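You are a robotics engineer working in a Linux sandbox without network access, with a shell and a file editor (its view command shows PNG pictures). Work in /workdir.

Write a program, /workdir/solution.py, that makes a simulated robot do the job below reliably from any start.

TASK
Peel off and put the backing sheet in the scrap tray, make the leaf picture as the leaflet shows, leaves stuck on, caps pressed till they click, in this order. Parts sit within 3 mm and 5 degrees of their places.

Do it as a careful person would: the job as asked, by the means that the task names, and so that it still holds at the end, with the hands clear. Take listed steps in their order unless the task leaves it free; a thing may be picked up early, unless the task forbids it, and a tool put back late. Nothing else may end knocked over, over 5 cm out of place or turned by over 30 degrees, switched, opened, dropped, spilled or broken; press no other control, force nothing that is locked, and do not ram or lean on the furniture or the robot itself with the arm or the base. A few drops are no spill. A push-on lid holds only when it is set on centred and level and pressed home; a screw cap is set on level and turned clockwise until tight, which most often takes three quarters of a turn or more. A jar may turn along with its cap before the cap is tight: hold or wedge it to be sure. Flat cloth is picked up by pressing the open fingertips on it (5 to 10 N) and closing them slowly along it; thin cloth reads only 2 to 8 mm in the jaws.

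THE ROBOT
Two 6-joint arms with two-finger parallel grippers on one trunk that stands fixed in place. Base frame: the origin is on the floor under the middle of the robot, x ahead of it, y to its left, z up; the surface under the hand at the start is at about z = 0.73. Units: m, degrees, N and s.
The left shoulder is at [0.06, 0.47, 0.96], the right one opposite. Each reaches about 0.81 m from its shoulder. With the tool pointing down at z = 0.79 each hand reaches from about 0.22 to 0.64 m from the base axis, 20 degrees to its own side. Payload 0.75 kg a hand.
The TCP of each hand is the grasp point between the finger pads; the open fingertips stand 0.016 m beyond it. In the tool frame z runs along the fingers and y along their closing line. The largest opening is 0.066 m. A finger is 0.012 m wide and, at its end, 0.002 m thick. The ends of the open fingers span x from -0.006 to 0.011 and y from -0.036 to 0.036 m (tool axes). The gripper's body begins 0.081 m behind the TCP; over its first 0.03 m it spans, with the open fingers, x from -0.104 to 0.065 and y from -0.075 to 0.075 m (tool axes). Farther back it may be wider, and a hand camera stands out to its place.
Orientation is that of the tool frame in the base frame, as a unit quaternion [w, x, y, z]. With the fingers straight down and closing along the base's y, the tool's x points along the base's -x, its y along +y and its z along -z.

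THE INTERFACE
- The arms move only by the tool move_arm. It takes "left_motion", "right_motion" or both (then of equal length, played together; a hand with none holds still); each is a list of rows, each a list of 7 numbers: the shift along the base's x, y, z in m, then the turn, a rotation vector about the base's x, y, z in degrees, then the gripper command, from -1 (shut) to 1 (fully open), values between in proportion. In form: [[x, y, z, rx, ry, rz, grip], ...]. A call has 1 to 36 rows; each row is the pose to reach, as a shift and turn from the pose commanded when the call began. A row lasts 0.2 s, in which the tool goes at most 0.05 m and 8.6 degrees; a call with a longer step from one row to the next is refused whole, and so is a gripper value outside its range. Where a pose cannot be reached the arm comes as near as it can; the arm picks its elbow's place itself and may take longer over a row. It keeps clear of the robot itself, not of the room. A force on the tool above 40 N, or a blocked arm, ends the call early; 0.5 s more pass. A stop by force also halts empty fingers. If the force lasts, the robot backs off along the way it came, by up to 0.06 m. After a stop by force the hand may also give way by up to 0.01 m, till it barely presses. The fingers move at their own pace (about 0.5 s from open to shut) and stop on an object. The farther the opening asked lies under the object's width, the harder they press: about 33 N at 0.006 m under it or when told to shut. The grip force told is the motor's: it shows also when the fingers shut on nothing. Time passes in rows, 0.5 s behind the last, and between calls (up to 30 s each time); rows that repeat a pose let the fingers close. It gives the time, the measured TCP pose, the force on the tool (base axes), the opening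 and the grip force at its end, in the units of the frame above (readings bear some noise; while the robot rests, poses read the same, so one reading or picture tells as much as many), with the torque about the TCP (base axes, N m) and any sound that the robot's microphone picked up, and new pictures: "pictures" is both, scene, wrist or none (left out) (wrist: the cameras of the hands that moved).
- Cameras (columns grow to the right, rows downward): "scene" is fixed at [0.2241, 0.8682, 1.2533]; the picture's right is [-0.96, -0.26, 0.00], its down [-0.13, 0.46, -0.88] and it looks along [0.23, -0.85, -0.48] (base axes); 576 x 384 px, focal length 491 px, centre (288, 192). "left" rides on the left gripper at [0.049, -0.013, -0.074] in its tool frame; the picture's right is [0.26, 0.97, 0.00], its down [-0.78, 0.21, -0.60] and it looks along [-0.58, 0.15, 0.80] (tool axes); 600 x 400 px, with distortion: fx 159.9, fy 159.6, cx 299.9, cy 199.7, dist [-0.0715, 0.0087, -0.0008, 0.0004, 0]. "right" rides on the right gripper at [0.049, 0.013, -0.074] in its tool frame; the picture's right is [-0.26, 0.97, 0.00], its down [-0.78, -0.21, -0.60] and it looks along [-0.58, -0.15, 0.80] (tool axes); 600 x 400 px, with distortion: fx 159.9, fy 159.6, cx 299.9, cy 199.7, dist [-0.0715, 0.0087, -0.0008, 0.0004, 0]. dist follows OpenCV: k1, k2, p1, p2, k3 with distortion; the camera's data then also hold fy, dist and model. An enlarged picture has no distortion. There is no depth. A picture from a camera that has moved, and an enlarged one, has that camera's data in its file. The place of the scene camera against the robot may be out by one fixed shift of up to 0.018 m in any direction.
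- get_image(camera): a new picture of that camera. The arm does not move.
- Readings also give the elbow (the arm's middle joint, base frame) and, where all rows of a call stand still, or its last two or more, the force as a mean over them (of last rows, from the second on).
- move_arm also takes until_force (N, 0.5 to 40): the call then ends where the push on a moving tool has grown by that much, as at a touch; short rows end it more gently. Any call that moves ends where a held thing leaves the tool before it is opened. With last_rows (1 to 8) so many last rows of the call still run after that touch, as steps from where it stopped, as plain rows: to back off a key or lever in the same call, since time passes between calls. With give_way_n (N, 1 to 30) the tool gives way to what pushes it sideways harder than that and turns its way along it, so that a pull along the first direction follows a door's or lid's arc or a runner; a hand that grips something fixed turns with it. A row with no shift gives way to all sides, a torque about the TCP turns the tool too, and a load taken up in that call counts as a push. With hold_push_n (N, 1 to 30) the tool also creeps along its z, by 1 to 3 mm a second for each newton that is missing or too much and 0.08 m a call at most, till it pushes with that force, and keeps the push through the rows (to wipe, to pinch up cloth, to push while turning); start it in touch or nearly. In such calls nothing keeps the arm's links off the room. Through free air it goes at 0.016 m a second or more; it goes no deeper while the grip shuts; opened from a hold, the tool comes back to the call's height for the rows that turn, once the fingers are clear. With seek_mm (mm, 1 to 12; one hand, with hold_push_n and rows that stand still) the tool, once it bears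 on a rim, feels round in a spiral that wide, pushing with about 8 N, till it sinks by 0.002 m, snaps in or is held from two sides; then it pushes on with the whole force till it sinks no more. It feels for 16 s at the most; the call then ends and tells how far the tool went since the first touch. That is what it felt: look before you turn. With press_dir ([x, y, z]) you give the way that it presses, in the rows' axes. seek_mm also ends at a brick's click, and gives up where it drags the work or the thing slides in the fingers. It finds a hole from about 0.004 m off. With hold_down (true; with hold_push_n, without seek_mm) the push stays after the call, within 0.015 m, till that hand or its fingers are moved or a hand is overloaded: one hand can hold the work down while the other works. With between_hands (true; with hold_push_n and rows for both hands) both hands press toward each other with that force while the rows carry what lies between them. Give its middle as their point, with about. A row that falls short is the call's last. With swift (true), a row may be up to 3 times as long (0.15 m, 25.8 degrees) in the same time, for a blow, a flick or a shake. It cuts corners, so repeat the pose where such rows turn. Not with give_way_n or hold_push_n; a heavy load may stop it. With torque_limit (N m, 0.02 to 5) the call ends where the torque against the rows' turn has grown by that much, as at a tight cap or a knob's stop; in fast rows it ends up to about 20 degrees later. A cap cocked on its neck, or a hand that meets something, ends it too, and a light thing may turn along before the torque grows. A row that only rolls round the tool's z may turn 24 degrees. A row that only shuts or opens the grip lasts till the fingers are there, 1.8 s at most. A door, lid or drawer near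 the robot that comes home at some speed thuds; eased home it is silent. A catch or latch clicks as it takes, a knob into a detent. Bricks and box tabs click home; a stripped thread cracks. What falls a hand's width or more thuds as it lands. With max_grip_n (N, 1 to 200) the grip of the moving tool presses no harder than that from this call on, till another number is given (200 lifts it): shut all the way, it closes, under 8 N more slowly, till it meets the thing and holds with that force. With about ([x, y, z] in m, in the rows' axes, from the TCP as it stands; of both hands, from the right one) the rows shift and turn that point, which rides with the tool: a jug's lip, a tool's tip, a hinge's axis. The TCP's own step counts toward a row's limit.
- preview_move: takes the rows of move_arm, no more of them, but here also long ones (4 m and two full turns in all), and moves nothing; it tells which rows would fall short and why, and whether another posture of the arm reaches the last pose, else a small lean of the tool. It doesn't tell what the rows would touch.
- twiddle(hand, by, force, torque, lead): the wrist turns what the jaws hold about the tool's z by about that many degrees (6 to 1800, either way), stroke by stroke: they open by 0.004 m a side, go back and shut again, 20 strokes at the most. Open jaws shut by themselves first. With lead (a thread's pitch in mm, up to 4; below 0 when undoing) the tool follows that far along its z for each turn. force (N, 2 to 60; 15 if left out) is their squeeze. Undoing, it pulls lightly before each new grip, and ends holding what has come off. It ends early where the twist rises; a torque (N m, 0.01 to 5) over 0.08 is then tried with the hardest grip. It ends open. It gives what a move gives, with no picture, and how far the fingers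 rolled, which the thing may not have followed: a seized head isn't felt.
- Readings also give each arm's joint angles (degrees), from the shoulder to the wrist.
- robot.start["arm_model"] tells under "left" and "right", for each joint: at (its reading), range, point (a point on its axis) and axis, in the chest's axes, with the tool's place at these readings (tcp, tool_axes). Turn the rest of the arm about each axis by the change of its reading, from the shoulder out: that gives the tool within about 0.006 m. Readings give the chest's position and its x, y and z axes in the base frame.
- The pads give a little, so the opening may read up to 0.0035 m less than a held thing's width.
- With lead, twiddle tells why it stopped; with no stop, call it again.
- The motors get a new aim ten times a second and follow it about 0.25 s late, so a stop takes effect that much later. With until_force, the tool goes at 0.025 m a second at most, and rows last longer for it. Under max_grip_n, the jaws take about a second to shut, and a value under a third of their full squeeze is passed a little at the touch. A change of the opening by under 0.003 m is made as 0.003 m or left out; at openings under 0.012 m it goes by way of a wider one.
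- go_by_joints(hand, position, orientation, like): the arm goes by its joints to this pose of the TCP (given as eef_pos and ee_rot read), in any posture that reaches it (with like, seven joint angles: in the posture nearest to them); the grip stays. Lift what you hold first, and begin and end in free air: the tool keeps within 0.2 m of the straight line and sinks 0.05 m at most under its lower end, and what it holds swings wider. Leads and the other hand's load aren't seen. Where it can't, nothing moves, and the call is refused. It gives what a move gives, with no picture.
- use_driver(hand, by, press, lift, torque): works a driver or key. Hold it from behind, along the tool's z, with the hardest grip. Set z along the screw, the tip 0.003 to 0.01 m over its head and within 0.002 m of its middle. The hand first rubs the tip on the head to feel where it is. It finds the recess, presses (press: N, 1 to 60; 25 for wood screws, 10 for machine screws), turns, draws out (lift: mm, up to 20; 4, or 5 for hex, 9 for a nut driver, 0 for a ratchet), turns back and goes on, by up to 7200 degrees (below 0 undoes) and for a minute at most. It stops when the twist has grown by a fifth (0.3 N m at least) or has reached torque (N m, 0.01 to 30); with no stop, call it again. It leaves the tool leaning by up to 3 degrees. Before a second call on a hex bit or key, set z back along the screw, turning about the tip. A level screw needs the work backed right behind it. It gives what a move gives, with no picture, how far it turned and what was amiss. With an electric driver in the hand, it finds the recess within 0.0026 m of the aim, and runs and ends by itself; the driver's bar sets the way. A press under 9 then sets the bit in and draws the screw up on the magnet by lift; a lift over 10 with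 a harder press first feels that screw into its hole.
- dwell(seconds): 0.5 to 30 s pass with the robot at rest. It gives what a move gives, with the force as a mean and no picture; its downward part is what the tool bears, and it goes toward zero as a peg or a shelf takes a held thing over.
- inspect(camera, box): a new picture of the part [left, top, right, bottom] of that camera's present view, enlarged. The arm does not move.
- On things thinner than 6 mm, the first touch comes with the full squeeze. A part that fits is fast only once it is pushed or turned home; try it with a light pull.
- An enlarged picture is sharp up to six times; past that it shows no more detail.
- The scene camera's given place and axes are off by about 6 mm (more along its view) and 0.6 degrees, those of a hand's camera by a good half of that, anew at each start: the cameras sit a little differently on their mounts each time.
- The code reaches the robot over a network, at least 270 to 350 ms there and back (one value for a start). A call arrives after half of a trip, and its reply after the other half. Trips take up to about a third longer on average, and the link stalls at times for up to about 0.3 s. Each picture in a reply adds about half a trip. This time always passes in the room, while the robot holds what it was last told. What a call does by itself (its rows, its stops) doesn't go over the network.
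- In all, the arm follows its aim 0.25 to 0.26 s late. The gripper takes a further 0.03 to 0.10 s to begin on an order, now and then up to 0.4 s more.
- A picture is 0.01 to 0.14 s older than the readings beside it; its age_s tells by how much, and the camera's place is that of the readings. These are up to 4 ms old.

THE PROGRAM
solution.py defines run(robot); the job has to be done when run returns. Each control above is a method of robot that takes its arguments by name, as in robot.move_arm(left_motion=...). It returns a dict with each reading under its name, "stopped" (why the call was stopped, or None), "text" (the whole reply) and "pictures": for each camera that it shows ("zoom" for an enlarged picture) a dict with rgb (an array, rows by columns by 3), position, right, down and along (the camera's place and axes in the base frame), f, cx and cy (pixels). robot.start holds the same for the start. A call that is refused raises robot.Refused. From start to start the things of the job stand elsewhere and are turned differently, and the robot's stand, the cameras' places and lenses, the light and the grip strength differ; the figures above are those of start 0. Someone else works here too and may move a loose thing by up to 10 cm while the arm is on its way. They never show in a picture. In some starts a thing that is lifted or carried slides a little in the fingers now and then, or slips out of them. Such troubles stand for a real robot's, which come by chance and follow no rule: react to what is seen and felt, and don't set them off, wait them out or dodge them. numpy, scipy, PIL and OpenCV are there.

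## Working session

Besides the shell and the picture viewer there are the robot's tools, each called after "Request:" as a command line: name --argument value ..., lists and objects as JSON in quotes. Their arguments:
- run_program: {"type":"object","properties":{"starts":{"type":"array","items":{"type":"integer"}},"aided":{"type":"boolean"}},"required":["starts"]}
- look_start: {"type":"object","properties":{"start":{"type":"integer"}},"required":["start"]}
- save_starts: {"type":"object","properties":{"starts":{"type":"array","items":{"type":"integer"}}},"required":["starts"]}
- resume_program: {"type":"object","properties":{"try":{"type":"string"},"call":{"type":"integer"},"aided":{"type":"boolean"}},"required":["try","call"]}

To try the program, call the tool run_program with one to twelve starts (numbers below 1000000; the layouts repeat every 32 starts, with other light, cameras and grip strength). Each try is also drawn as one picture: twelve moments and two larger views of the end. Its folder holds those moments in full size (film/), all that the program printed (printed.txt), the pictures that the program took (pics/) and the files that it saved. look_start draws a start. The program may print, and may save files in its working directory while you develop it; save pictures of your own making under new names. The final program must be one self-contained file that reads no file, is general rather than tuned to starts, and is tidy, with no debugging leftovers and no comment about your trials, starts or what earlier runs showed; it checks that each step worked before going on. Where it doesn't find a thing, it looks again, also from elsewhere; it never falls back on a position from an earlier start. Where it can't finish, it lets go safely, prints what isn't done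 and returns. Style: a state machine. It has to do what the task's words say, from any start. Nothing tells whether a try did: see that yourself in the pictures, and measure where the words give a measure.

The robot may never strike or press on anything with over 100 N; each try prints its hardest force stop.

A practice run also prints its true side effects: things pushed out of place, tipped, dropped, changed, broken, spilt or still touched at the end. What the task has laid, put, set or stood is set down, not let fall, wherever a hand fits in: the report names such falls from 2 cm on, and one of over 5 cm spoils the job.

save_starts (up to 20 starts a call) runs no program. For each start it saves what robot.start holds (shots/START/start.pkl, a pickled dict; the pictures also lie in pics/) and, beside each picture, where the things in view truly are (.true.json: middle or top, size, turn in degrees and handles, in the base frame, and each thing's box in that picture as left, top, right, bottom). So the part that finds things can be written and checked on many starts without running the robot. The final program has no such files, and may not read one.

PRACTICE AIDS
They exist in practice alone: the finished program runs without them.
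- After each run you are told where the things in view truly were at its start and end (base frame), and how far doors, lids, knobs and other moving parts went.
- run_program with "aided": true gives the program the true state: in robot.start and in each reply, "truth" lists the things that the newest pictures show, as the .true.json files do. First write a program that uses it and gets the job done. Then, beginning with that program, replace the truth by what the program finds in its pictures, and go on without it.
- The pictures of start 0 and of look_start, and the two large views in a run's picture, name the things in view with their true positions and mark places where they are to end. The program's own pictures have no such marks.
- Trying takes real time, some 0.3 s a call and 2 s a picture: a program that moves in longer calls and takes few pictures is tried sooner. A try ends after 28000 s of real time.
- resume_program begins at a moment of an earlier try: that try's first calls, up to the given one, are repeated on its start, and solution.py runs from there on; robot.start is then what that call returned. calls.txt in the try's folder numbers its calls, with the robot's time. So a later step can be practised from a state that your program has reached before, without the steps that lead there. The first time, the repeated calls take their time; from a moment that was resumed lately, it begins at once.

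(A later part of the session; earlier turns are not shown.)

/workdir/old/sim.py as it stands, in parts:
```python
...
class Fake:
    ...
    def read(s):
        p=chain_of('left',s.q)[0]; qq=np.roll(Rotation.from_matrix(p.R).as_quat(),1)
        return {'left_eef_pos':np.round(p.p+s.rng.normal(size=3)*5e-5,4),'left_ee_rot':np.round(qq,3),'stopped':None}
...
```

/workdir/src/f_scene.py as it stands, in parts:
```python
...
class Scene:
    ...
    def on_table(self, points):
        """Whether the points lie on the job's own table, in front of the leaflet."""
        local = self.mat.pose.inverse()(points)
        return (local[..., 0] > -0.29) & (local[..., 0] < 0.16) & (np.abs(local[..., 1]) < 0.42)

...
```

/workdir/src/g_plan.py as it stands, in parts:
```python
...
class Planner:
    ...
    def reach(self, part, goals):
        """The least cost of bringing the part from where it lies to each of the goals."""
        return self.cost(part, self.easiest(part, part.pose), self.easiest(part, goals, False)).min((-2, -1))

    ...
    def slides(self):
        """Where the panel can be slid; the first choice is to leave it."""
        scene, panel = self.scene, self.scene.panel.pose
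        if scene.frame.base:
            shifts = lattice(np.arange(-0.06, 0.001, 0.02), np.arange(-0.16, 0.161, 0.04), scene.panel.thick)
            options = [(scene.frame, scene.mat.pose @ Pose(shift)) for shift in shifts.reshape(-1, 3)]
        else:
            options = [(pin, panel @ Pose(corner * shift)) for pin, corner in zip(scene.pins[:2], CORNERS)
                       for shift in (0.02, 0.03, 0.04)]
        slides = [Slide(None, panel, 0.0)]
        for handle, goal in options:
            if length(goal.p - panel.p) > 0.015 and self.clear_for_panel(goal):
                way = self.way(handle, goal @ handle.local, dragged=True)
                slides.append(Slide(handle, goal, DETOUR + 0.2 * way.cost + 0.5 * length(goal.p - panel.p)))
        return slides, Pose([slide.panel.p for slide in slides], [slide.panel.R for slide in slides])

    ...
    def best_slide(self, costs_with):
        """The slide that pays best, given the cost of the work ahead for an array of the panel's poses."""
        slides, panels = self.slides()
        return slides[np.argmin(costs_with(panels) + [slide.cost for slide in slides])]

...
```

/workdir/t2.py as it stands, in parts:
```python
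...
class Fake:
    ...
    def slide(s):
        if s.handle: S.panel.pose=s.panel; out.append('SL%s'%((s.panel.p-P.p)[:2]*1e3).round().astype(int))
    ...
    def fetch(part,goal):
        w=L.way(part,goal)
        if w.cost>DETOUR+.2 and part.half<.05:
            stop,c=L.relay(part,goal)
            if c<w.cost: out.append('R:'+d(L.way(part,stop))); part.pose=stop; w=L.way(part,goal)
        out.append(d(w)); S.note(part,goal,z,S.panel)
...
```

```bash
cd /workdir && cat src/i_job.py dbg.py lab.py build.sh vv.py t1.py t2.py
```

```text
# ---------------------------------------------------------------- the job

PATIENCE = 6


class State(Enum):
    SURVEY = auto()
    PEEL = auto()
    LEAVES = auto()
    FRAME = auto()
    CAPS = auto()
    CENTRE = auto()
    CHECK = auto()
    END = auto()


class Job:
    """The state machine. Each state does one piece of work, checks it, and names the next state."""

    def __init__(self, robot):
        self.worker = Worker(robot)
        self.scene, self.planner = self.worker.scene, self.worker.planner
        self.peeled, self.capped, self.tries = False, {}, Counter()

    def run(self):
        steps = {State.SURVEY: self.survey, State.PEEL: self.peel, State.LEAVES: self.lay_leaf,
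                 State.FRAME: self.lay_frame, State.CAPS: self.press_cap, State.CENTRE: self.centre_panel,
                 State.CHECK: self.check}
        state, setbacks = State.SURVEY, Counter()
        while state is not State.END:
            try:
                state = steps[state]()
            except Setback as setback:
                print(f"Setback: {setback}")
                stage = (state, len(self.left_to_do()))
                setbacks[stage] += 1
                self.safely(self.worker.back_off)
                if setbacks[stage] > PATIENCE:
                    state = State.END
        self.safely(self.worker.park)
        print(f"Not done: {', '.join(self.left_to_do())}." if self.left_to_do() else "The leaf picture is finished.")

    @staticmethod
    def safely(action):
        for _ in range(3):
            try:
                return action()
            except Setback as setback:
                print(f"Setback: {setback}")

    def left_to_do(self):
        scene = self.scene
        return ([] if self.peeled else [scene.sheet.name]) + [
            part.name for part in scene.loose([*scene.leaves, scene.frame, *scene.caps])]

    def survey(self):
        worker, scene = self.worker, self.scene
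        worker.use(worker.right)
        for part in (scene.tray, scene.frame):
            scene.find(worker.right, part, worker.right.wide, scene.mat.pose.p, 0.36)
        worker.sweep([scene.tray, scene.frame, *scene.leaves, *scene.caps], worker.regions(NEAR_REGIONS))
        return State.PEEL

    def peel(self):
        worker, scene, planner = self.worker, self.scene, self.planner
        sheet, tray = scene.sheet, scene.tray
        worker.require(tray)
        worker.require(sheet)
        if sheet.base:
            worker.slide(*planner.best_slide(lambda panels: self._tab_costs(panels).min(-1))[:2])
        hold = self._tab_costs(sheet.pose).argmin()
        worker.pick(sheet, Way(worker.right, sheet.holds[hold], sheet.pose, None, self._tab_costs(sheet.pose)[hold]))
        hand = worker.hand
        scene.panel.loosen(lying(0.003, 2 * DEG))
        hand.move(hand.pose.raised(0.03))
        floor = Pose.flat(tray.pose.p - UP * tray.depth, wrap(tray.pose.yaw, tray.symmetry))
        tool = floor @ sheet.holds[self._tab_costs(floor).argmin()]
        hand.move(tool.raised(0.036))
        scene.look(hand)
        hand.move(tool.raised(0.008))
        hand.settle(tool.raised(0.005), across=0.002, height=0.002, angle=2 * DEG)
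        worker.let_go()
        sheet.pose = floor
        wide = worker.view(floor.p, 0.24, 15 * DEG)[0]
        if not (scene.find(worker.hand, tray, wide, floor.p, 0.15) and scene.find(worker.hand, sheet, wide, floor.p, 0.15)
                and tray.contains(sheet.pose(CORNERS * sheet.half)).all()):
            raise Setback("the backing sheet isn't in the tray")
        sheet.pose = sheet.nearest_to(floor)
        self.peeled = True
        return State.LEAVES

    def _tab_costs(self, poses):
        """The cost of each hold on the tab for the right hand, on whose side the tray stands."""
        sheet = self.scene.sheet
        strain = self.worker.right.strain(poses[..., None] @ sheet.holds)
        return Planner.cost(sheet, strain, 0)

    def lay_leaf(self):
        worker, scene, planner = self.worker, self.scene, self.planner
        leaves = scene.loose(scene.leaves)
        if not leaves:
            return State.FRAME
        leaf = leaves[0]
        worker.require(leaf)
        worker.slide(*planner.best_slide(lambda panels: np.max(
            [planner.reach(other, panels @ other.place) for other in leaves if other in scene.known], 0))[:2])
        worker.set_down(worker.fetch(leaf, scene.panel, leaf.place))
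        self.tries[leaf] += 1
        self._check_leaf(leaf)
        self._stick(leaf)
        self._check_leaf(leaf)
        leaf.put(leaf.pose, leaf.spread, scene.panel)
        return State.LEAVES

    def misplacement(self, part):
        """How far the part is from its place on the panel, as a share of the 3 mm and 5 degrees allowed."""
        place = self.scene.panel.pose @ part.place
        miss = part.nearest_to(place) - place
        return max(length(miss[:2]) / 0.003, length(miss[3:]) / (5 * DEG))

    def _check_leaf(self, leaf):
        scene = self.scene
        scene.note(leaf, leaf.pose.levelled(scene.panel.top + leaf.thick), lying(0.0015, 3 * DEG))
        self.worker.look_at_panel(leaf.surroundings())
        if leaf.match < 0.3:
            scene.forget(leaf)
            raise Setback(f"the {leaf.name} doesn't show at its place")
        if self.misplacement(leaf) > (0.6 if self.tries[leaf] < 3 else 0.9):
            raise Setback(f"the {leaf.name} lies off its place")

    def _stick(self, leaf):
        """Presses the leaf onto the glue with the shut fingertips."""
        hand = self.worker.hand
        hand.open_to(0)
        top = pads_at(leaf.pose.p, heading_of(hand.pose), tilt_of(hand.pose), 0.0001)
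        hand.move(top.raised(0.005))
        hand.settle(top.raised(0.003), across=0.002, height=0.0015, angle=3 * DEG)
        hand.press(top.raised(-0.0005), FINGER_TIP, 12)
        hand.link.call("dwell", seconds=1.5)
        hand.relax()
        hand.move(top.raised(0.025))
        hand.open_to(OPENING)

    def lay_frame(self):
        worker, scene, frame = self.worker, self.scene, self.scene.frame
        worker.require(frame)
        target = worker.fetch(frame, scene.panel, frame.place)
        hand = worker.hand
        worker.look_at_held(target)
        hand.move(worker.over(target, Pin.height + 0.005))
        worker.thread(target, Pin.height)
        for height in (0.006, 0.002, 0):
            hand.press(worker.over(target, height), hand.hold.p, 3)
        worker.let_go()
        hand.open_to(OPENING)
        scene.note(frame, target.pose, spread_of(0.001, 1 * DEG), scene.panel)
        scene.look(hand, frame.surroundings())
        miss = frame.pose - target.pose
        if frame.match < 0.35 or np.abs(miss[:3]).max() > 0.0025 or length(miss[3:]) > 2 * DEG:
            scene.forget(frame)
            frame.put(frame.pose, spread_of())
            raise Setback("the frame doesn't sit on the panel")
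        frame.put(frame.pose.levelled(target.pose.p[2]), lying(0.0004, 0.3 * DEG), scene.panel)
        return State.CAPS

    def press_cap(self):
        worker, scene, planner = self.worker, self.scene, self.planner
        if not scene.loose(scene.caps):
            return State.CENTRE
        if not any(cap in scene.known for cap in scene.loose(scene.caps)):
            worker.require(scene.loose(scene.caps)[0])
        caps = [cap for cap in scene.loose(scene.caps) if cap in scene.known]
        for cap in caps:
            if cap.pose.lean > 15 * DEG:
                self.tries[cap] += 1
                if self.tries[cap] > PATIENCE:
                    raise Setback("a cap won't stand upright")
                worker.shift(cap, planner.righting(cap))
                return State.CAPS
        cap, pin, slide = planner.next_cap(caps, [pin for pin in scene.pins if pin not in self.capped])
        worker.slide(slide.handle, slide.panel)
        target = worker.fetch(cap, pin, pin.seat)
        hand, depth = worker.hand, Pin.height - Frame.thick
        hand.move(worker.over(target, depth + 0.005).shifted(0.012 * along(heading_of(hand.pose))))
        worker.look_at_panel(pin.surroundings(0.012))
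        hand.move(worker.over(target, depth + 0.004))
        clicks = worker.link.clicks
        worker.thread(target, depth)
        for force in (4, 18, 26, 33):
            if worker.link.clicks == clicks:
                hand.press(worker.over(target), hand.hold.p, force)
        if worker.link.clicks == clicks:
            raise Setback("the cap doesn't click")
        scene.panel.loosen(lying(0.002, 1 * DEG))
        worker.let_go()
        scene.note(cap, target.pose, lying(0.0003, 0), scene.panel)
        self.capped[pin] = cap
        worker.look_at_panel(cap.surroundings(0.012))
        return State.CAPS

    def centre_panel(self):
        """Slides the finished picture back to the middle of the mat."""
        worker, scene = self.worker, self.scene
        middle = scene.mat.pose.raised(scene.panel.thick)
        worker.view(scene.mat.pose.p, 0.24, 20 * DEG, scene.mat.surroundings())
        self.tries[scene.panel] += 1
        miss = scene.panel.pose(CORNERS * PIN_AT) - middle(CORNERS * PIN_AT)
        if length(miss).max() < 0.0015 or self.tries[scene.panel] > 3:
            return State.CHECK
        worker.slide(scene.frame, middle)
        return State.CENTRE

    def check(self):
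        scene = self.scene
        for part in (*scene.leaves, scene.frame):
            if self.misplacement(part) > 1:
                print(f"The {part.name} is off its place.")
        return State.END


def run(robot):
    Job(robot).run()
# ======== dev helpers
import pickle, time, traceback, builtins
np.set_printoptions(precision=1, suppress=True, linewidth=220)
G = dict(job=None, n=0, calls=0, truth={})
def pr(*a): builtins.print(*a, file=open('out.txt', 'a'))
def print(*a): builtins.print(*a); pr('!!', *a)
def tw(x): return np.r_[x[:3] * 1e3, x[3:] / DEG]
def things(r):
    T = r.get('truth') or []; return T.get('things', T) if isinstance(T, dict) else T
_call0 = Link.call
def _call1(self, control, **a):
    r = _call0(self, control, **a); G['calls'] += 1; G['t'] = r.get('time_s', G.get('t'))
    extra = [l[:200] for l in r['text'].split('\n') if l.startswith(('heard', 'stopped')) or 'out of reach' in l]
    if extra: pr('   REPLY', G['calls'], G['t'], extra)
    if things(r): G['truth'] = things(r)
    return r
Link.call = _call1
def keep(view, bodies):
    G['n'] += 1
    d = dict(rgb=cv2.imencode('.jpg', view.colour[..., :3].astype(np.uint8), [1, 97, cv2.IMWRITE_JPEG_SAMPLING_FACTOR, cv2.IMWRITE_JPEG_SAMPLING_FACTOR_444])[1], focal=view.focal, centre=view.centre, dist=view.dist, p=view.pose.p, R=view.pose.R, hidden=cv2.imencode('.png', view.hidden)[1].ravel(),
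             bodies=[(b.name, b.pose.p, b.pose.R, b.base is not None) for b in bodies])
    pickle.dump((G['n'] - 1, d, [b.edges_in(view, bodies).points.astype(np.float32) for b in bodies]), open('views.pkl', 'ab'))
    return G['n'] - 1
_look0 = Scene.look
def _look1(self, hand, *a):
    p0 = hand.pose; views = _look0(self, hand, *a); B = self.known + ([hand.held] if hand.held else [])
    if hand.held: hand.held.pose = hand.pose @ hand.hold
    for v in views: n = keep(v, B)
    pr('      look', n, hand.side[0], tw(hand.pose - p0), 'a%.2f' % self.agreement(), ' '.join('%s%.2f/%d' % (b.name[:3], b.match, b.in_sight) for b in B if b.in_sight > 25 or b is hand.held or b.name == 'pin' and b.in_sight), ('H%s' % tw(hand.hold - G['hold'])) if hand.held and 'hold' in G else '')
    return views
Scene.look = _look1
def rel(S, pose): p = S.mat.pose.inverse() @ pose; return '%s y%.0f l%.0f' % ((p.p * 1e3).round(), p.yaw / DEG, p.lean / DEG)
_find0 = Scene.find
def _find1(self, hand, part, *a):
    t0 = time.time(); ok = _find0(self, hand, part, *a)
    pr('    find' if ok else '      nofind', part.name, ('%.2f/%d %s' % (part.match, part.in_sight, rel(self, part.pose))) if ok else '', '%.1fs' % (time.time() - t0))
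    return ok
Scene.find = _find1
_fit0 = fit_edges
def fit_edges(views, bodies, *a, **k):
    r = _fit0(views, bodies, *a, **k)
    if type(bodies[0]) is Body: pr('    calib %.2f' % bodies[0].match, keep(views[0], []))
    return r
def logged(cls, name, fmt=lambda *a: ''):
    f0 = getattr(cls, name)
    def f1(self, *a, **k):
        pr(('' if cls is Job else '  ') + name.upper(), 'c%d' % G['calls'], 't%s' % G.get('t'), fmt(self, *a)); return f0(self, *a, **k)
    setattr(cls, name, f1)
for n in ('survey', 'peel', 'lay_leaf', 'lay_frame', 'press_cap', 'centre_panel', 'check'): logged(Job, n)
def wfmt(w, part, way):
    t = way.start @ way.tool; g = (way.goal or way.start) @ way.tool
    return '%s %s cost %.2f tilt %.0f>%.0f head %.0f>%.0f to %s' % (part.name, way.hand.side, way.cost, tilt_of(t) / DEG, tilt_of(g) / DEG, heading_of(t) / DEG, heading_of(g) / DEG, rel(w.scene, way.goal or way.start))
logged(Worker, 'reach_for', wfmt); logged(Worker, 'back_off')
_slide0 = Worker.slide
def _slide1(self, handle, goal):
    _slide0(self, handle, goal)
    if handle: pr('  SLID', tw(self.scene.panel.pose - goal), now('foil'))
Worker.slide = _slide1
_pick0 = Worker.pick
def _pick1(self, part, way):
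    _pick0(self, part, way); G['hold'] = self.hand.hold; pr('    picked gap', self.hand.gap, tw(self.hand.hold - way.tool.inverse()))
Worker.pick = _pick1
_sink0 = Worker._sink
def _sink1(self, goal, *a):
    h = self.hand; m0 = -h.miss(goal, h.hold.p); c = G['calls']; ok = _sink0(self, goal, *a); pr('    sink', ok, G['calls'] - c, tw(m0), tw(-h.miss(goal, h.hold.p))); return ok
Worker._sink = _sink1
_press0 = Hand.press
def _press1(self, goal, point, force):
    r = _press0(self, goal, point, force); pr('     press', force, tw(-self.miss(goal, point)), self.reading('contact_force')); return r
Hand.press = _press1
def now(*names):
    if not things(G['robot'].start): return ''
    r = G['job'].worker.link.call('get_image', camera='scene')
    return ' '.join('%s%s/%.0f/%d' % (t['name'][:4], (np.array(t['centre']) * 1e3).astype(int), t['yaw'] + 90, t['tilt']) for t in things(r) if 'centre' in t and any(n in t['name'] for n in names))
_mis0 = Job.misplacement
def _mis1(self, part):
    m = _mis0(self, part); place = self.scene.panel.pose @ part.place; pr('    placed', part.name, '%.2f' % m, tw(part.nearest_to(place) - place)[[0, 1, 5]]); return m
Job.misplacement = _mis1
def run(robot):
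    G['robot'] = robot; job = G['job'] = Job(robot); t0 = time.time()
    try: job.run()
    except Exception: pr(traceback.format_exc())
    pr('END t', G.get('t'), 'calls', G['calls'], 'real %.0f' % (time.time() - t0), 'cpu %.0f' % time.process_time())
import glob,pickle,json,time
for _f in sorted(glob.glob('/workdir/src/[a-y]_*.py')): exec(compile(open(_f).read(),_f,'exec'))
from PIL import Image
np.set_printoptions(precision=2,suppress=True,linewidth=200)
COL=[(255,0,255),(0,255,0),(255,255,0),(0,255,255),(255,0,0)]*9
def dots(im,view,pts):
    for p,col in zip(pts,COL):
        uv=view.project(p)
        for u in uv[view.shows(uv)]: cv2.circle(im,(int(u[0]*8+.5),int(u[1]*8+.5)),6,col,-1,cv2.LINE_AA,3)
    return im
def rgb(v): return np.ascontiguousarray(v.colour[...,:3].astype(np.uint8))
def show(view,bodies=()): return dots(rgb(view),view,[b.edges_in(view,bodies).points for b in bodies])
def sheet(ims,cols=3,out='/tmp/m.png',scale=1):
    ims=[cv2.resize(i,None,fx=scale,fy=scale,interpolation=cv2.INTER_AREA) if scale!=1 else i for i in ims]
    h=max(i.shape[0] for i in ims); w=max(i.shape[1] for i in ims); M=np.zeros((h*-(-len(ims)//cols),w*cols,3),np.uint8)
    for k,i in enumerate(ims): M[k//cols*h:,k%cols*w:][:i.shape[0],:i.shape[1]]=i
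    Image.fromarray(M).save(out)
def tw(x): return np.r_[x[:3]*1e3,x[3:]/DEG]
def loadview(rec):
    tag,d,pts=rec
    im=d['rgb'] if d['rgb'].ndim==3 else cv2.imdecode(d['rgb'],1)
    v=View(dict(rgb=im,f=1,cx=0,cy=0,right=[1,0,0],down=[0,1,0],along=[0,0,1],position=[0,0,0]))
    v.focal,v.centre,v.dist=d['focal'],d['centre'],d['dist']; v.pose=Pose(d['p'],d['R'])
    h=d['hidden']; v.hidden=cv2.imdecode(h,0) if h[1]==80 else np.unpackbits(h)[:v.size.prod()].reshape(v.size[::-1]); v.tag=tag; v.pts=pts; v.d=d; return v
def records(run):
    out=[]; f=open(run+'/views.pkl','rb')
    while True:
        try: r=pickle.load(f)
        except EOFError: return out
        out+= r if isinstance(r,list) else [r]
def drawn(v,hid=False,dot=True):
    im=rgb(v)
    if hid: cv2.drawContours(im,cv2.findContours(v.hidden,cv2.RETR_LIST,cv2.CHAIN_APPROX_SIMPLE)[0],-1,(0,120,255))
    if dot: dots(im,v,v.pts)
    cv2.putText(im,str(v.tag),(4,14),0,.5,(0,0,0),3); cv2.putText(im,str(v.tag),(4,14),0,.5,(255,255,255),1)
    return im
#!/bin/bash
cd /workdir; python - "$@" <<'P'
import sys,glob
parts=[open(f).read().strip('\n') for f in sorted(glob.glob('src/[a-y]_*.py'))+sys.argv[1:]]
open('solution.py','w').write('\n\n\n'.join(parts)+'\n')
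P
python -m py_compile solution.py
import sys
from lab import *
run=sorted(glob.glob('runs/'+sys.argv[1]))[0]; R=records(run)
idx=eval('np.r_[%s]'%sys.argv[2])
sheet([drawn(loadview(R[i]),'h' in sys.argv[3:],'n' not in sys.argv[3:]) for i in idx if i<len(R)],3 if len(idx) not in (2,4) else 2,scale=.75 if len(idx)>6 else 1)
from lab import *
class Fake:
    class Refused(Exception): pass
    def __init__(s,o): s.o=o; s.start=dict(o['readings']); s.P=[dict(p,rgb=cv2.imdecode(p['rgb'],1)) for p in o['pics']]
    def move_arm(s,**k): return dict(s.o['readings'],stopped=None,text='',pictures={s.o['side']:s.P[0]})
    def inspect(s,camera,box):
        if box==FINGER_BOX: return dict(pictures=dict(zoom=s.P[-1]))
        return dict(pictures=dict(zoom=s.P[1 if box[0]+box[2]<600 else 2]))
ims=[]
for run in ['034_start0']+['035_start%d'%s for s in (12,10,15,20,23,25,4)]:
    d=pickle.load(open(f'runs/{run}/survey.pkl','rb')); far,near=d['out'][:2]
    link=Link(Fake(far)); h=Hand(link,'right'); S=Scene(); t0=time.time(); ok=h.calibrate(); f=S.find_mat(h)
    print(run,ok,f,'mat %.2f/%d panel %.2f/%d'%(S.mat.match,S.mat.in_sight,S.panel.match,S.panel.in_sight),f and ((S.mat.pose.p-d['P'])*1e3,round(S.mat.pose.yaw/DEG,1)),'%.1fs'%(time.time()-t0))
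    if not f: continue
    h.located=True; v=S.look(h)[0]; M=S.mat.pose.inverse(); out=''
    for p in (S.tray,S.frame):
        if S.find(h,p,v,S.mat.pose.p,0.36): out+=' %s %.2f/%d %s %.0f l%.0f'%(p.name,p.match,p.in_sight,(M(p.pose.p)*1e3).round(),(M@p.pose).yaw/DEG,p.pose.lean/DEG)
    ims.append(show(S.look(h)[0],S.known)); print('   ',out,'%.1fs'%(time.time()-t0))
    link.robot=Fake(near); link.readings.update(near['readings']); h._moved_to(joints_of('right',h._read_pose())); h.aim=h.joints; out=''
    for y in (-0.28,-0.08):
        c=S.mat.pose((-0.18,y,0)); v=S.look(h,c+CORNERS*0.12)[1]
        for p in S.leaves+S.caps:
            if p not in S.known and S.find(h,p,v,c,0.12): out+=' |%s %.2f/%d %s %.0f l%.0f'%(p.name[:3],p.match,p.in_sight,(M(p.pose.p)*1e3).round(),(M@p.pose).yaw/DEG,p.pose.lean/DEG)
    print('   ',out,'%.1fs'%(time.time()-t0)); ims.append(show(h.wide,S.known))
sheet(ims,4,scale=.75)
from lab import *
import sys
class Fake:
    class Refused(Exception): pass
    def __init__(s,n): s.start=pickle.load(open(f'shots/{n}/start.pkl','rb'))
def d(way): t=way.start@way.tool; return '%s%.0f/%.2f'%(way.hand.side[0],tilt_of(t)/DEG,way.cost)
for n in range(32):
    th={}
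    for c in ['scene','left','right']:
        for t in json.load(open(f'shots/{n}/pics/000_{c}.true.json'))['things']:
            if 'centre' in t: th[(t['name'],tuple(t['centre']))]=t
    T=lambda k:[t for (m,c),t in th.items() if k in m]
    b=T('work board')[0]['centre']; P=Pose((b[0]+.06,b[1],MAT_Z)); t0=time.time()
    J=Job(Fake(n)); S=J.scene; L=J.planner; z=spread_of()
    S.note(S.mat,P,z); [p.put(P@p.place,z) for p in (S.board,S.stands)]; S.note(S.panel,P.raised(.006),z)
    for pin in S.pins: S.note(pin,S.panel.pose@pin.place,z,S.panel)
    S.note(S.sheet,S.panel.pose,z,S.panel)
    S.note(S.tray,Pose((*T('tray')[0]['centre'][:2],.759)),z); S.note(S.frame,Pose((*T('frame')[0]['centre'][:2],.747)),z)
    for leaf,y,yaw in zip(S.leaves,(.045,.135,-.135,-.045),(-12,15,8,-20)): S.note(leaf,Pose.flat(P((-.17,y,.013)),yaw*DEG),z)
    for cap,t in zip(S.caps,T('cap')): S.note(cap,Pose(t['centre'],turn(-LEFT*t['tilt']*DEG)),z)
    out=[]
    def slide(s):
        if s.handle: S.panel.pose=s.panel; out.append('SL%s'%((s.panel.p-P.p)[:2]*1e3).round().astype(int))
    slide(L.best_slide(lambda p:J._tab_costs(p).min(-1))); c=J._tab_costs(S.sheet.pose); out.append('peel%.0f/%.2f'%(S.sheet.leans[c.argmin()]/DEG,c.min()))
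    c=J._tab_costs(S.tray.pose.raised(-.016)); out.append('%.0f'%(S.sheet.leans[c.argmin()]/DEG)); S.note(S.sheet,S.tray.pose.raised(-.016),z)
    def fetch(part,goal):
        w=L.way(part,goal)
        if w.cost>DETOUR+.2 and part.half<.05:
            stop,c=L.relay(part,goal)
            if c<w.cost: out.append('R:'+d(L.way(part,stop))); part.pose=stop; w=L.way(part,goal)
        out.append(d(w)); S.note(part,goal,z,S.panel)
    for leaf in S.leaves:
        slide(L.best_slide(lambda p:np.max([L.reach(o,p@o.place) for o in S.loose(S.leaves)],0))); fetch(leaf,S.panel.pose@leaf.place)
    out.append('|'); fetch(S.frame,S.panel.pose@S.frame.place); out.append('|'); pins=list(S.pins)
    for cap in S.caps:
        for k in range(3):
            if cap.pose.lean>.2:
                w=L.righting(cap); out.append('UP:%s>%.0f'%(d(w),w.goal.lean/DEG)); cap.pose=Pose(w.goal.p,np.eye(3) if w.goal.lean<.6 else turn(UP*bearing(w.goal.R[:,2]))@turn(LEFT*np.pi/2)); cap.pose=cap.pose.raised(.7455-cap.pose.p[2])
    while pins:
        cap,pin,s=L.next_cap(S.loose(S.caps),pins); slide(s); pins.remove(pin); fetch(cap,pin.pose@pin.seat)
    out.append('back '+d(L.way(S.frame,P.raised(.014),True)))
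    print(n,P.p[:2],' '.join(out),'%.0fs'%(time.time()-t0),flush=True)
```

```bash
cd /workdir && ls runs/036_start11 && grep -v -E "look|nofind" runs/036_start11/out.txt | cut -c1-220 | tail -n 120; python vv.py '036_*' 4,5,6,9,10,11
```

```text
calls.txt
film
film.png
out.txt
pics
printed.txt
solution.py
views.pkl
SURVEY c0 tNone 
    calib 0.82 0
    find scrap tray 0.65/128 [   1. -245.   19.] y0 l0 0.3s
    find frame 0.88/217 [  0. 250.   7.] y2 l0 0.3s
    find orange leaf 0.68/109 [-170. -135.   13.] y8 l0 2.3s
    find purple leaf 0.72/99 [-170.  -44.   13.] y-20 l0 1.7s
    find cap 0.87/51 [-234.    2.    5.] y-2 l0 1.0s
    find cap 0.84/50 [-194. -246.    5.] y-2 l0 0.7s
    find cap 0.44/50 [-278. -315.   -3.] y-91 l90 3.3s
    calib 0.84 7
    find red leaf 0.62/97 [-171.   46.   13.] y-12 l0 1.6s
    find green leaf 0.50/107 [-171.  136.   13.] y15 l0 1.6s
    find cap 0.42/39 [-273.  128.   -2.] y90 l90 0.7s
PEEL c43 t58.5 
  REACH_FOR c43 t58.5 backing sheet right cost 0.73 tilt -0>-0 head -43>-43 to [-0.  0.  6.] y-0 l0
    picked gap 0.0 [ -0.   14.7 -49.2 -37.5   0.   -0. ]
    find scrap tray 0.97/118 [   0. -245.   19.] y0 l0 0.1s
    find backing sheet 0.84/129 [  -2. -247.    5.] y0 l0 0.2s
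LAY_LEAF c70 t105.8 
  REACH_FOR c70 t105.8 red leaf left cost 0.06 tilt 0>0 head -12>25 to [38. 38. 12.] y25 l0
    find red leaf 0.75/97 [-170.   45.   13.] y-12 l0 0.2s
    picked gap 0.0488 [-0.3  0.2  0.1 -0.1 -0.2 -0. ]
     press 3 [-0.8 -0.7 -0.7  0.1  0.   0.1] [-7.5, 5.3, 7.1]
    placed red leaf 0.66 [-1.4 -1.4  0. ]
!! Setback: the red leaf lies off its place
  BACK_OFF c101 t150.1 
LAY_LEAF c102 t152.8 
  REACH_FOR c102 t152.8 red leaf left cost 0.04 tilt 0>0 head -31>-31 to [38. 38. 12.] y25 l0
    find red leaf 0.58/98 [37. 36. 12.] y25 l0 0.2s
    picked gap 0.057 [ 0.1  0.5  0.8  0.  -0.1  0.2]
     press 3 [ 1.7 -0.8 -0.1 -0.2 -0.5 -0.1] [-12.6, 7.9, 6.5]
    placed red leaf 0.68 [ 1.9 -0.7  0. ]
!! Setback: the red leaf lies off its place
  BACK_OFF c137 t196.1 
LAY_LEAF c138 t198.8 
  REACH_FOR c138 t198.8 red leaf left cost 0.04 tilt 0>0 head -31>-31 to [38. 38. 12.] y25 l0
    find red leaf 0.56/97 [40. 37. 12.] y25 l0 0.2s
    picked gap 0.057 [ 2.   1.3 -0.  -0.4  0.6  0.1]
     press 3 [-1.4 -0.4 -0.4  0.   0.1 -0.1] [1.4, -1.4, 7.1]
    placed red leaf 0.50 [-1.5 -0.3 -0.2]
     press 12 [ 1.1 -0.7  1.   0.  -0.2  0.1] [1.2, 0.3, 20.6]
    placed red leaf 0.40 [-1.2 -0.2 -0.2]
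LAY_LEAF c181 t252.8 
  REACH_FOR c181 t252.8 green leaf left cost 0.28 tilt 12>12 head 33>-7 to [ 39. -45.  12.] y-25 l0
    find green leaf 0.68/106 [-170.  136.   13.] y15 l0 0.2s
    picked gap 0.0563 [-0.1  0.4 -0.3  0.1 -0.2  0.5]
     press 3 [-0.  -0.6 -0.4  0.2  0.2 -0.3] [-4.1, 4.3, 5.0]
    placed green leaf 0.15 [-0.4  0.1 -0.6]
     press 12 [ 0.9  0.3  0.6  0.  -0.2 -0.2] [3.3, -3.4, 20.3]
    placed green leaf 0.17 [-0.5  0.1 -0.6]
LAY_LEAF c224 t314.2 
  REACH_FOR c224 t314.2 orange leaf left cost 0.02 tilt 0>0 head -60>-28 to [-42.  37.  12.] y40 l0
    find orange leaf 0.57/109 [-170. -135.   13.] y8 l0 0.2s
    picked gap 0.0542 [ 0.5  2.  -0.4  0.   0.3  0. ]
     press 3 [-0.4  0.9 -0.4  0.1  0.1  0.1] [1.7, -1.7, 9.7]
    placed orange leaf 0.46 [-1.2  0.7 -0.1]
     press 12 [-0.2 -0.2  1.  -0.3 -0.3 -0.2] [0.9, -2.2, 18.1]
    placed orange leaf 0.44 [-1.2  0.6 -0. ]
LAY_LEAF c264 t371.6 
  REACH_FOR c264 t371.6 purple leaf left cost 0.04 tilt 0>0 head -18>-33 to [-43. -45.  12.] y-35 l0
    find purple leaf 0.73/98 [-170.  -45.   13.] y-20 l0 0.2s
    picked gap 0.0486 [ 0.5  1.2  0.2 -0.   0.3  0. ]
     press 3 [ 1.   1.  -0.8 -0.  -0.1 -0. ] [-2.9, 3.6, 3.3]
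    placed purple leaf 0.38 [ 0.5  1.  -0.2]
     press 12 [ 0.3  0.2  0.9 -0.3 -0.2 -0.2] [-3.1, 3.4, 19.4]
    placed purple leaf 0.38 [ 0.6  1.  -0.2]
LAY_LEAF c310 t432.8 
LAY_FRAME c310 t432.8 
  REACH_FOR c310 t432.8 frame left cost 0.03 tilt 0>0 head 4>2 to [-2. -4. 14.] y-0 l0
    find frame 0.68/255 [  0. 250.   7.] y2 l0 0.1s
    picked gap 0.0111 [ 0.7  0.2 -0.5 -0.1  0.2  0.6]
    sink True 3 [ 0.4  0.2 17.6  0.  -0.   0.2] [-0.4  0.1 10.1  0.1  0.2  0.1]
     press 3 [-2.2  2.6 -6.   0.3  0.3  0. ] [-5.5, 5.8, 2.7]
     press 3 [-1.   1.8 -2.2  0.3  0.3  0. ] [-9.4, 9.6, 5.5]
     press 3 [-0.3  1.  -0.3  0.1  0.2  0. ] [0.8, -0.6, 11.1]
PRESS_CAP c361 t499.3 
  REACH_FOR c361 t499.3 cap right cost 13.27 tilt 42>-30 head 92>-40 to [-138. -264.    7.] y138 l18
!! Setback: no hand can take the cap where it should go
  BACK_OFF c361 t499.3 
PRESS_CAP c362 t503.4 
  REACH_FOR c362 t503.4 cap right cost 13.27 tilt 42>-30 head 92>-40 to [-138. -264.    7.] y138 l18
!! Setback: no hand can take the cap where it should go
  BACK_OFF c362 t503.4 
PRESS_CAP c363 t506.1 
  REACH_FOR c363 t506.1 cap right cost 13.27 tilt 42>-30 head 92>-40 to [-138. -264.    7.] y138 l18
!! Setback: no hand can take the cap where it should go
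  BACK_OFF c363 t506.1 
PRESS_CAP c364 t508.7 
  REACH_FOR c364 t508.7 cap right cost 13.27 tilt 42>-30 head 92>-40 to [-138. -264.    7.] y138 l18
!! Setback: no hand can take the cap where it should go
  BACK_OFF c364 t508.7 
PRESS_CAP c365 t511.3 
  REACH_FOR c365 t511.3 cap right cost 13.27 tilt 42>-30 head 92>-40 to [-138. -264.    7.] y138 l18
!! Setback: no hand can take the cap where it should go
  BACK_OFF c365 t511.3 
PRESS_CAP c366 t514.0 
  REACH_FOR c366 t514.0 cap right cost 13.27 tilt 42>-30 head 92>-40 to [-138. -264.    7.] y138 l18
!! Setback: no hand can take the cap where it should go
  BACK_OFF c366 t514.0 
PRESS_CAP c367 t516.6 
!! Setback: a cap won't stand upright
  BACK_OFF c367 t516.6 
!! Not done: cap, cap, cap, cap.
END t 521.5 calls 369 real 274 cpu 42
```

View /tmp/m.png

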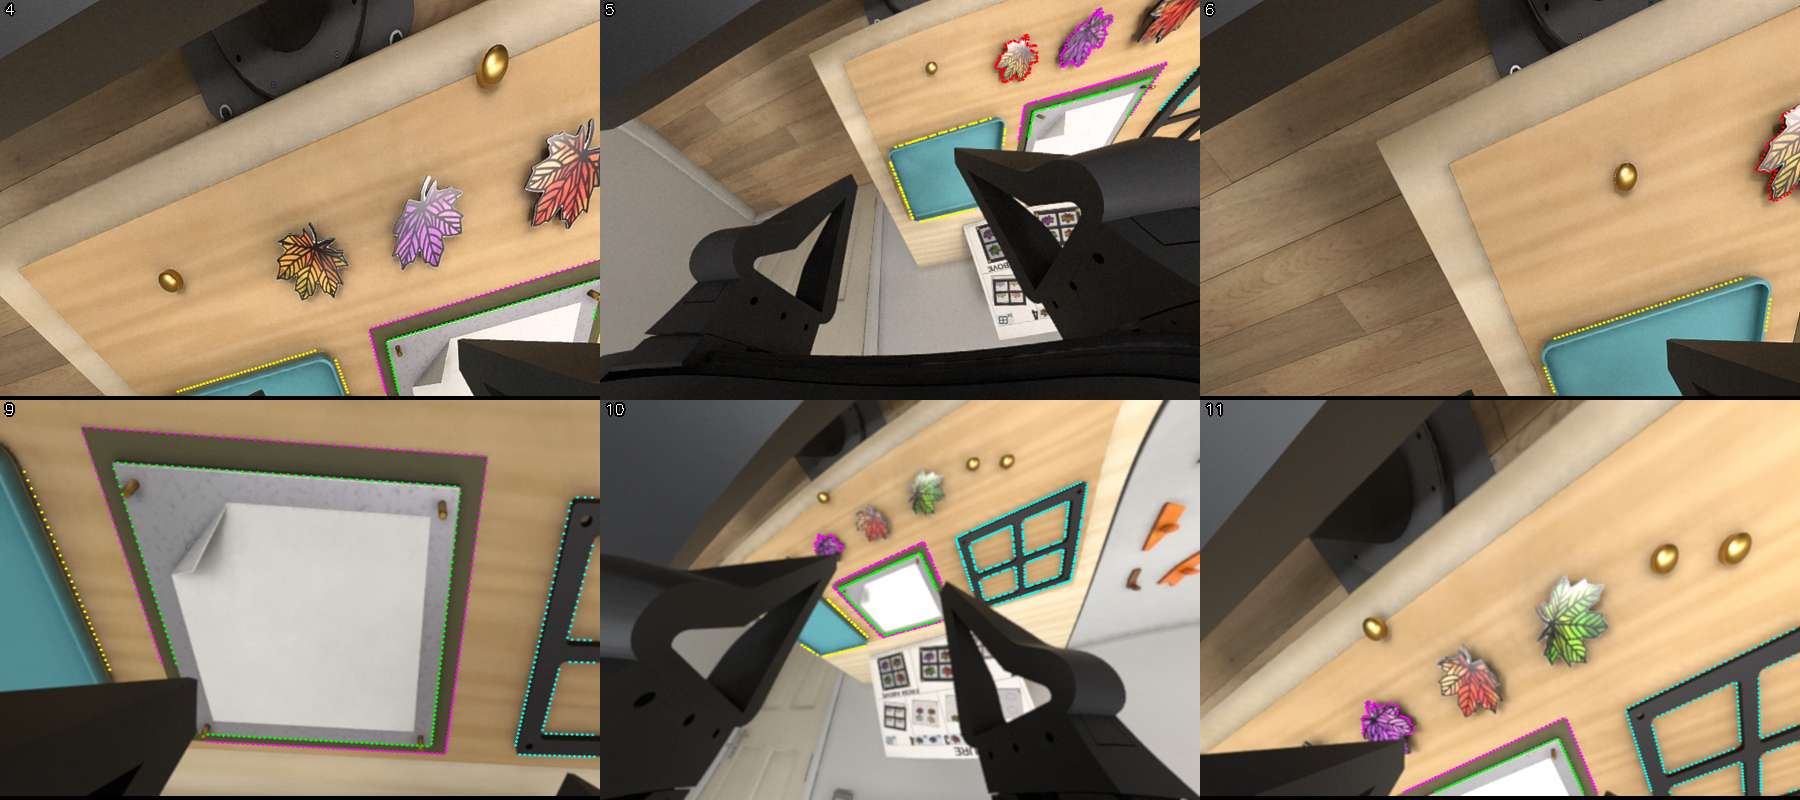

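```bash
cd /workdir && python - <<'P'
import re
def sub(f,a,b):
    s=open(f).read(); assert s.count(a)==1,(f,a,s.count(a)); open(f,'w').write(s.replace(a,b))
sub('src/f_scene.py','(local[..., 0] > -0.29)','(local[..., 0] > -0.264)')
sub('src/g_plan.py','for shift in (0.02, 0.03, 0.04)]','for shift in (-0.04, -0.02, 0.02, 0.03, 0.04, 0.05)]')
sub('t2.py',"out.append('|'); fetch(S.frame","out.append('|'); slide(L.best_slide(lambda p:L.reach(S.frame,p@S.frame.place))); fetch(S.frame")
P
cat > ed.py <<'P'
def sub(f,a,b):
    f='/workdir/'+f if '.' in f else __import__('glob').glob('/workdir/src/%s_*.py'%f)[0]
    s=open(f).read(); assert s.count(a)==1,(f,a,s.count(a)); open(f,'w').write(s.replace(a,b))
P
(python t1.py > /tmp/t1.txt 2>&1 &) ; python t2.py; cat /tmp/t1.txt
```

```text
0 [0.56 0.07] SL[-40 -40] peel15/0.50 -10 l30/0.56 l36/1.11 l30/0.27 r24/0.23 | l30/0.56 | l-6/0.05 r6/0.06 l36/0.33 r42/0.68 back l36/0.66 4s
1 [0.51 0.02] peel10/0.42 -10 SL[-40  40] l12/0.14 l24/0.43 l30/0.47 l12/0.14 | l12/0.11 | l-6/0.04 r6/0.05 l12/0.21 r36/0.51 back l24/0.55 5s
2 [0.56 0.07] SL[-40 -40] peel15/0.50 -10 l30/0.56 l36/1.11 l30/0.27 r24/0.23 | l30/0.56 | l0/0.01 r6/0.04 l30/0.38 r36/0.82 back l36/0.66 5s
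3 [0.56 0.12] SL[-40 -40] peel28/0.74 -5 l24/0.31 l24/0.79 l18/0.14 l18/0.17 | l18/0.18 | l0/0.00 r18/0.15 l36/0.39 SL[-60 160] R:l0/0.57 l18/0.11 back l18/0.21 5s
4 [0.51 0.07] peel22/0.63 -10 SL[-40  40] l6/0.10 l18/0.22 l18/0.18 l0/0.05 | l0/0.03 | UP:l-30/0.10>108 UP:l-30/0.10>18 UP:r-12/0.13>70 UP:r42/0.11>18 l6/0.04 l-12/0.11 r-18/0.23 SL[-60 -40] r30/0.27 back l18/0.19 11s
5 [0.51 0.02] peel10/0.42 -10 SL[-40  40] l12/0.14 l24/0.43 l30/0.47 l12/0.14 | l12/0.11 | l0/0.01 r6/0.04 l12/0.17 SL[-60 -40] r-30/0.30 back l24/0.55 4s
6 [0.51 0.02] peel10/0.42 -10 SL[-40  40] l12/0.14 l24/0.43 l30/0.47 l12/0.14 | l12/0.11 | UP:l-12/0.09>70 UP:l42/0.09>18 l0/0.00 r6/0.07 l12/0.15 SL[-60 -40] r-24/0.33 back l24/0.55 8s
7 [0.51 0.02] peel10/0.42 -10 SL[-40  40] l12/0.14 l24/0.43 l30/0.47 l12/0.14 | l12/0.11 | l0/0.01 r6/0.10 l12/0.21 r36/0.54 back l24/0.55 5s
8 [ 0.56 -0.03] peel10/0.44 -10 SL[-40 -40] r36/0.58 r36/0.60 r24/0.23 r6/0.08 | SL[-60 -20] l36/0.91 | r0/0.01 l6/0.04 r24/0.18 l42/0.63 back r36/0.81 5s
9 [ 0.56 -0.03] peel10/0.44 -10 SL[-40 -40] r36/0.58 r36/0.60 r24/0.23 r6/0.08 | SL[-60 -20] l36/0.91 | r0/0.00 l6/0.08 r24/0.24 l42/0.64 back r36/0.81 5s
10 [0.61 0.07] SL[-40 -40] peel28/0.71 0 l36/0.92 R:r42/13.79 r42/1.26 l30/0.49 r30/0.50 | SL[-60 -20] l24/0.68 | l0/0.03 r18/0.11 l36/0.46 r42/1.28 back l36/0.76 5s
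11 [0.46 0.12] peel28/0.73 -10 l0/0.06 l12/0.33 l0/0.02 l0/0.04 | l0/0.03 | l0/0.01 l-6/0.04 l-30/0.24 l36/0.57 back l0/0.03 5s
12 [0.46 0.07] peel12/0.46 -10 SL[-40  40] l0/0.07 l6/0.11 l12/0.19 l0/0.04 | l0/0.03 | UP:r-18/0.86>22 l-6/0.05 r-6/0.14 l-30/0.36 r36/0.50 back l6/0.08 6s
13 [ 0.56 -0.03] peel10/0.44 -10 SL[-40 -40] r36/0.58 r36/0.60 r24/0.23 r6/0.08 | SL[-60 -20] l36/0.91 | r0/0.00 l6/0.04 r24/0.23 SL[-60 160] l12/0.22 back l42/11.62 4s
14 [0.51 0.07] peel22/0.63 -10 SL[-40  40] l6/0.10 l18/0.22 l18/0.18 l0/0.05 | l0/0.03 | l-6/0.06 r18/0.18 l-12/0.19 SL[-60 -40] r30/0.28 back l18/0.19 4s
15 [0.61 0.12] SL[-40 -40] peel38/1.06 7 l30/0.64 R:l0/0.08 l42/0.91 l24/0.18 l30/0.31 | l24/0.58 | l0/0.03 r30/0.26 R:l12/0.41 l36/0.49 SL[-60 160] l30/0.22 back l24/0.65 5s
16 [0.51 0.02] peel10/0.42 -10 SL[-40  40] l12/0.14 l24/0.43 l30/0.47 l12/0.14 | l12/0.11 | l0/0.00 r-6/0.11 l12/0.16 SL[-60 -40] r18/0.19 back l24/0.55 4s
17 [ 0.51 -0.03] peel0/0.25 -10 SL[-30 -30] r30/0.38 r30/0.38 r18/0.19 r0/0.04 | SL[-60   0] l30/0.39 | r0/0.00 l0/0.01 r18/0.19 l24/0.34 back r24/0.53 4s
18 [0.51 0.02] peel10/0.42 -10 SL[-40  40] l12/0.14 l24/0.43 l30/0.47 l12/0.14 | l12/0.11 | l0/0.01 r6/0.04 l12/0.16 r36/0.50 back l24/0.55 5s
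19 [0.51 0.02] peel10/0.42 -10 SL[-40  40] l12/0.14 l24/0.43 l30/0.47 l12/0.14 | l12/0.11 | l0/0.02 r-12/0.15 l-24/0.28 SL[-60 -40] r18/0.23 back l24/0.55 4s
20 [ 0.46 -0.03] peel-7/0.11 -10 l24/0.49 r24/0.33 SL[-40 -40] r6/0.08 r0/0.05 | l30/0.52 | l0/0.01 r-6/0.04 r-18/0.17 R:r-30/0.45 l30/0.26 back r24/0.21 5s
21 [0.56 0.02] peel22/0.63 -10 SL[-40  40] l24/0.31 l30/0.80 R:l36/0.66 l6/0.12 l24/0.20 | l24/0.28 | l0/0.00 r12/0.09 l30/0.28 SL[-60 -40] r30/0.29 back l36/0.94 5s
22 [0.51 0.12] SL[-40 -40] peel18/0.55 -10 l12/0.14 l18/0.40 l6/0.06 l6/0.09 | l6/0.07 | r12/0.08 l-12/0.09 l12/0.17 r42/0.66 back l6/0.07 4s
23 [0.51 0.02] peel10/0.42 -10 SL[-40  40] l12/0.14 l24/0.43 l30/0.47 l12/0.14 | l12/0.11 | UP:r-12/0.09>70 UP:r42/0.09>18 r6/0.04 l24/0.15 l6/0.25 SL[-60 -40] r12/0.33 back l24/0.55 8s
24 [ 0.51 -0.08] peel-7/0.10 -10 r30/0.50 r18/0.17 r18/0.19 r0/0.05 | SL[-50  50] l30/0.48 | r-6/0.04 l-12/0.12 r18/0.17 l30/0.27 back r24/0.20 5s
25 [ 0.56 -0.08] peel2/0.27 -10 SL[-40 -40] r30/0.32 r24/0.25 r12/0.13 r0/0.04 | SL[-60 -20] l42/1.42 | r0/0.00 l18/0.15 r18/0.17 SL[-60 120] l24/0.23 back r36/0.89 4s
26 [0.51 0.07] peel22/0.63 -10 SL[-40  40] l6/0.10 l18/0.22 l18/0.18 l0/0.05 | l0/0.03 | l0/0.00 l12/0.19 r-18/0.22 SL[-60 -40] r30/0.27 back l18/0.19 4s
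27 [0.51 0.02] peel10/0.42 -10 SL[-40  40] l12/0.14 l24/0.43 l30/0.47 l12/0.14 | l12/0.11 | l0/0.00 l12/0.16 l-18/0.20 SL[-60 -40] r18/0.19 back l24/0.55 4s
28 [ 0.46 -0.03] peel-7/0.11 -10 l24/0.49 r24/0.33 SL[-40 -40] r6/0.08 r0/0.05 | l30/0.52 | UP:r-30/0.46>108 UP:r-30/0.46>18 l0/0.01 r0/0.04 r-18/0.11 l-30/0.52 back r24/0.21 8s
29 [ 0.46 -0.03] peel-7/0.11 -10 l24/0.49 r24/0.33 SL[-40 -40] r6/0.08 r0/0.05 | l30/0.52 | UP:l-18/0.86>22 r0/0.00 l-12/0.12 l30/0.26 R:r-30/0.82 r0/0.04 back r24/0.21 6s
30 [ 0.51 -0.03] peel0/0.25 -10 SL[-30 -30] r30/0.38 r30/0.38 r18/0.19 r0/0.04 | SL[-60   0] l30/0.39 | r0/0.01 l0/0.00 r18/0.18 l-24/0.52 back r24/0.53 5s
31 [0.51 0.02] peel10/0.42 -10 SL[-40  40] l12/0.14 l24/0.43 l30/0.47 l12/0.14 | l12/0.11 | l0/0.00 r6/0.10 l12/0.17 r36/0.54 back l24/0.55 5s
Traceback (most recent call last):
  File "/workdir/t1.py", line 12, in <module>
    link=Link(Fake(far)); h=Hand(link,'right'); S=Scene(); t0=time.time(); ok=h.calibrate(); f=S.find_mat(h)
                                                                              ~~~~~~~~~~~^^
  File "/workdir/src/e_hand.py", line 210, in calibrate
    view = self._enlarged(FINGER_BOX)
  File "/workdir/src/e_hand.py", line 192, in _enlarged
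    return View(self.link.call("inspect", camera=self.side, box=[int(v) for v in box])["pictures"]["zoom"])
                ~~~~~~~~~~~~~~^^^^^^^^^^^^^^^^^^^^^^^^^^^^^^^^^^^^^^^^^^^^^^^^^^^^^^^^
  File "/workdir/src/e_hand.py", line 29, in call
    for line in reply["text"].splitlines())
                ~~~~~^^^^^^^^
KeyError: 'text'
```

```bash
cd /workdir && sed -i "s/return dict(pictures=dict(zoom=/return dict(text='',pictures=dict(zoom=/" t1.py && grep -n "0.264" src/f_scene.py && grep -n "for shift in" src/g_plan.py && python t1.py
```

```text
61:        return (local[..., 0] > -0.264) & (local[..., 0] < 0.16) & (np.abs(local[..., 1]) < 0.42)
91:            options = [(scene.frame, scene.mat.pose @ Pose(shift)) for shift in shifts.reshape(-1, 3)]
94:                       for shift in (-0.04, -0.02, 0.02, 0.03, 0.04, 0.05)]
034_start0 False True mat 0.95/93 panel 0.93/80 (array([ 22.94, -16.62,  -6.  ]), np.float64(-4.5)) 0.5s
     scrap tray 0.61/100 [   3. -244.   19.] 0 l0 frame 0.91/128 [  0. 250.   7.] 2 l0 1.3s
     |pur 0.59/77 [-171.  -45.   13.] -20 l0 14.1s
035_start12 True True mat 0.93/140 panel 0.87/141 (array([-10.05,   2.44,  -6.  ]), np.float64(2.2)) 0.5s
     scrap tray 0.66/135 [   1. -245.   19.] -0 l0 frame 0.74/305 [ -0. 250.   7.] 2 l0 1.4s
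     |pur 0.52/85 [-171.  -44.   13.] -20 l0 13.6s
035_start10 True True mat 0.93/81 panel 0.78/71 (array([-1.28,  2.89, -6.  ]), np.float64(-0.8)) 0.4s
     scrap tray 0.56/86 [   4. -242.   19.] 0 l0 1.2s
     14.3s
035_start15 True True mat 0.96/81 panel 0.93/72 (array([-20.85,  13.92,  -6.  ]), np.float64(5.7)) 0.5s
     scrap tray 0.70/88 [   4. -246.   19.] 0 l0 frame 0.84/161 [ -0. 250.   7.] 2 l0 1.3s
     |pur 0.56/81 [-171.  -44.   13.] -20 l0 14.0s
035_start20 True True mat 0.97/143 panel 0.93/125 (array([ 2.12,  2.88, -6.  ]), np.float64(-1.6)) 0.6s
     scrap tray 0.70/128 [   1. -245.   19.] 0 l0 frame 0.90/277 [ -0. 250.   7.] 2 l0 1.4s
     |pur 0.47/74 [-170.  -44.   13.] -20 l0 14.4s
035_start23 False True mat 0.97/130 panel 0.96/117 (array([-14.72,  22.8 ,  -6.  ]), np.float64(4.5)) 0.5s
     scrap tray 0.72/120 [ -17. -247.   19.] 1 l0 frame 0.88/257 [ -0. 250.   7.] 2 l0 1.4s
     |pur 0.51/84 [-170.  -44.   13.] -20 l0 13.2s
035_start25 True True mat 0.91/116 panel 0.91/100 (array([-0.93,  9.76, -6.  ]), np.float64(2.7)) 0.5s
     scrap tray 0.57/93 [   3. -244.   19.] 0 l0 frame 0.89/188 [ -0. 250.   7.] 2 l0 1.3s
     |pur 0.46/81 [-170.  -44.   13.] -20 l0 13.3s
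035_start4 True True mat 0.96/117 panel 0.95/111 (array([11.19, -9.24, -6.  ]), np.float64(-1.5)) 0.4s
     scrap tray 0.78/115 [   2. -246.   19.] 0 l0 frame 0.81/233 [ -0. 249.   7.] 2 l0 1.1s
     |pur 0.49/78 [-170.  -44.   13.] -20 l0 12.3s
```

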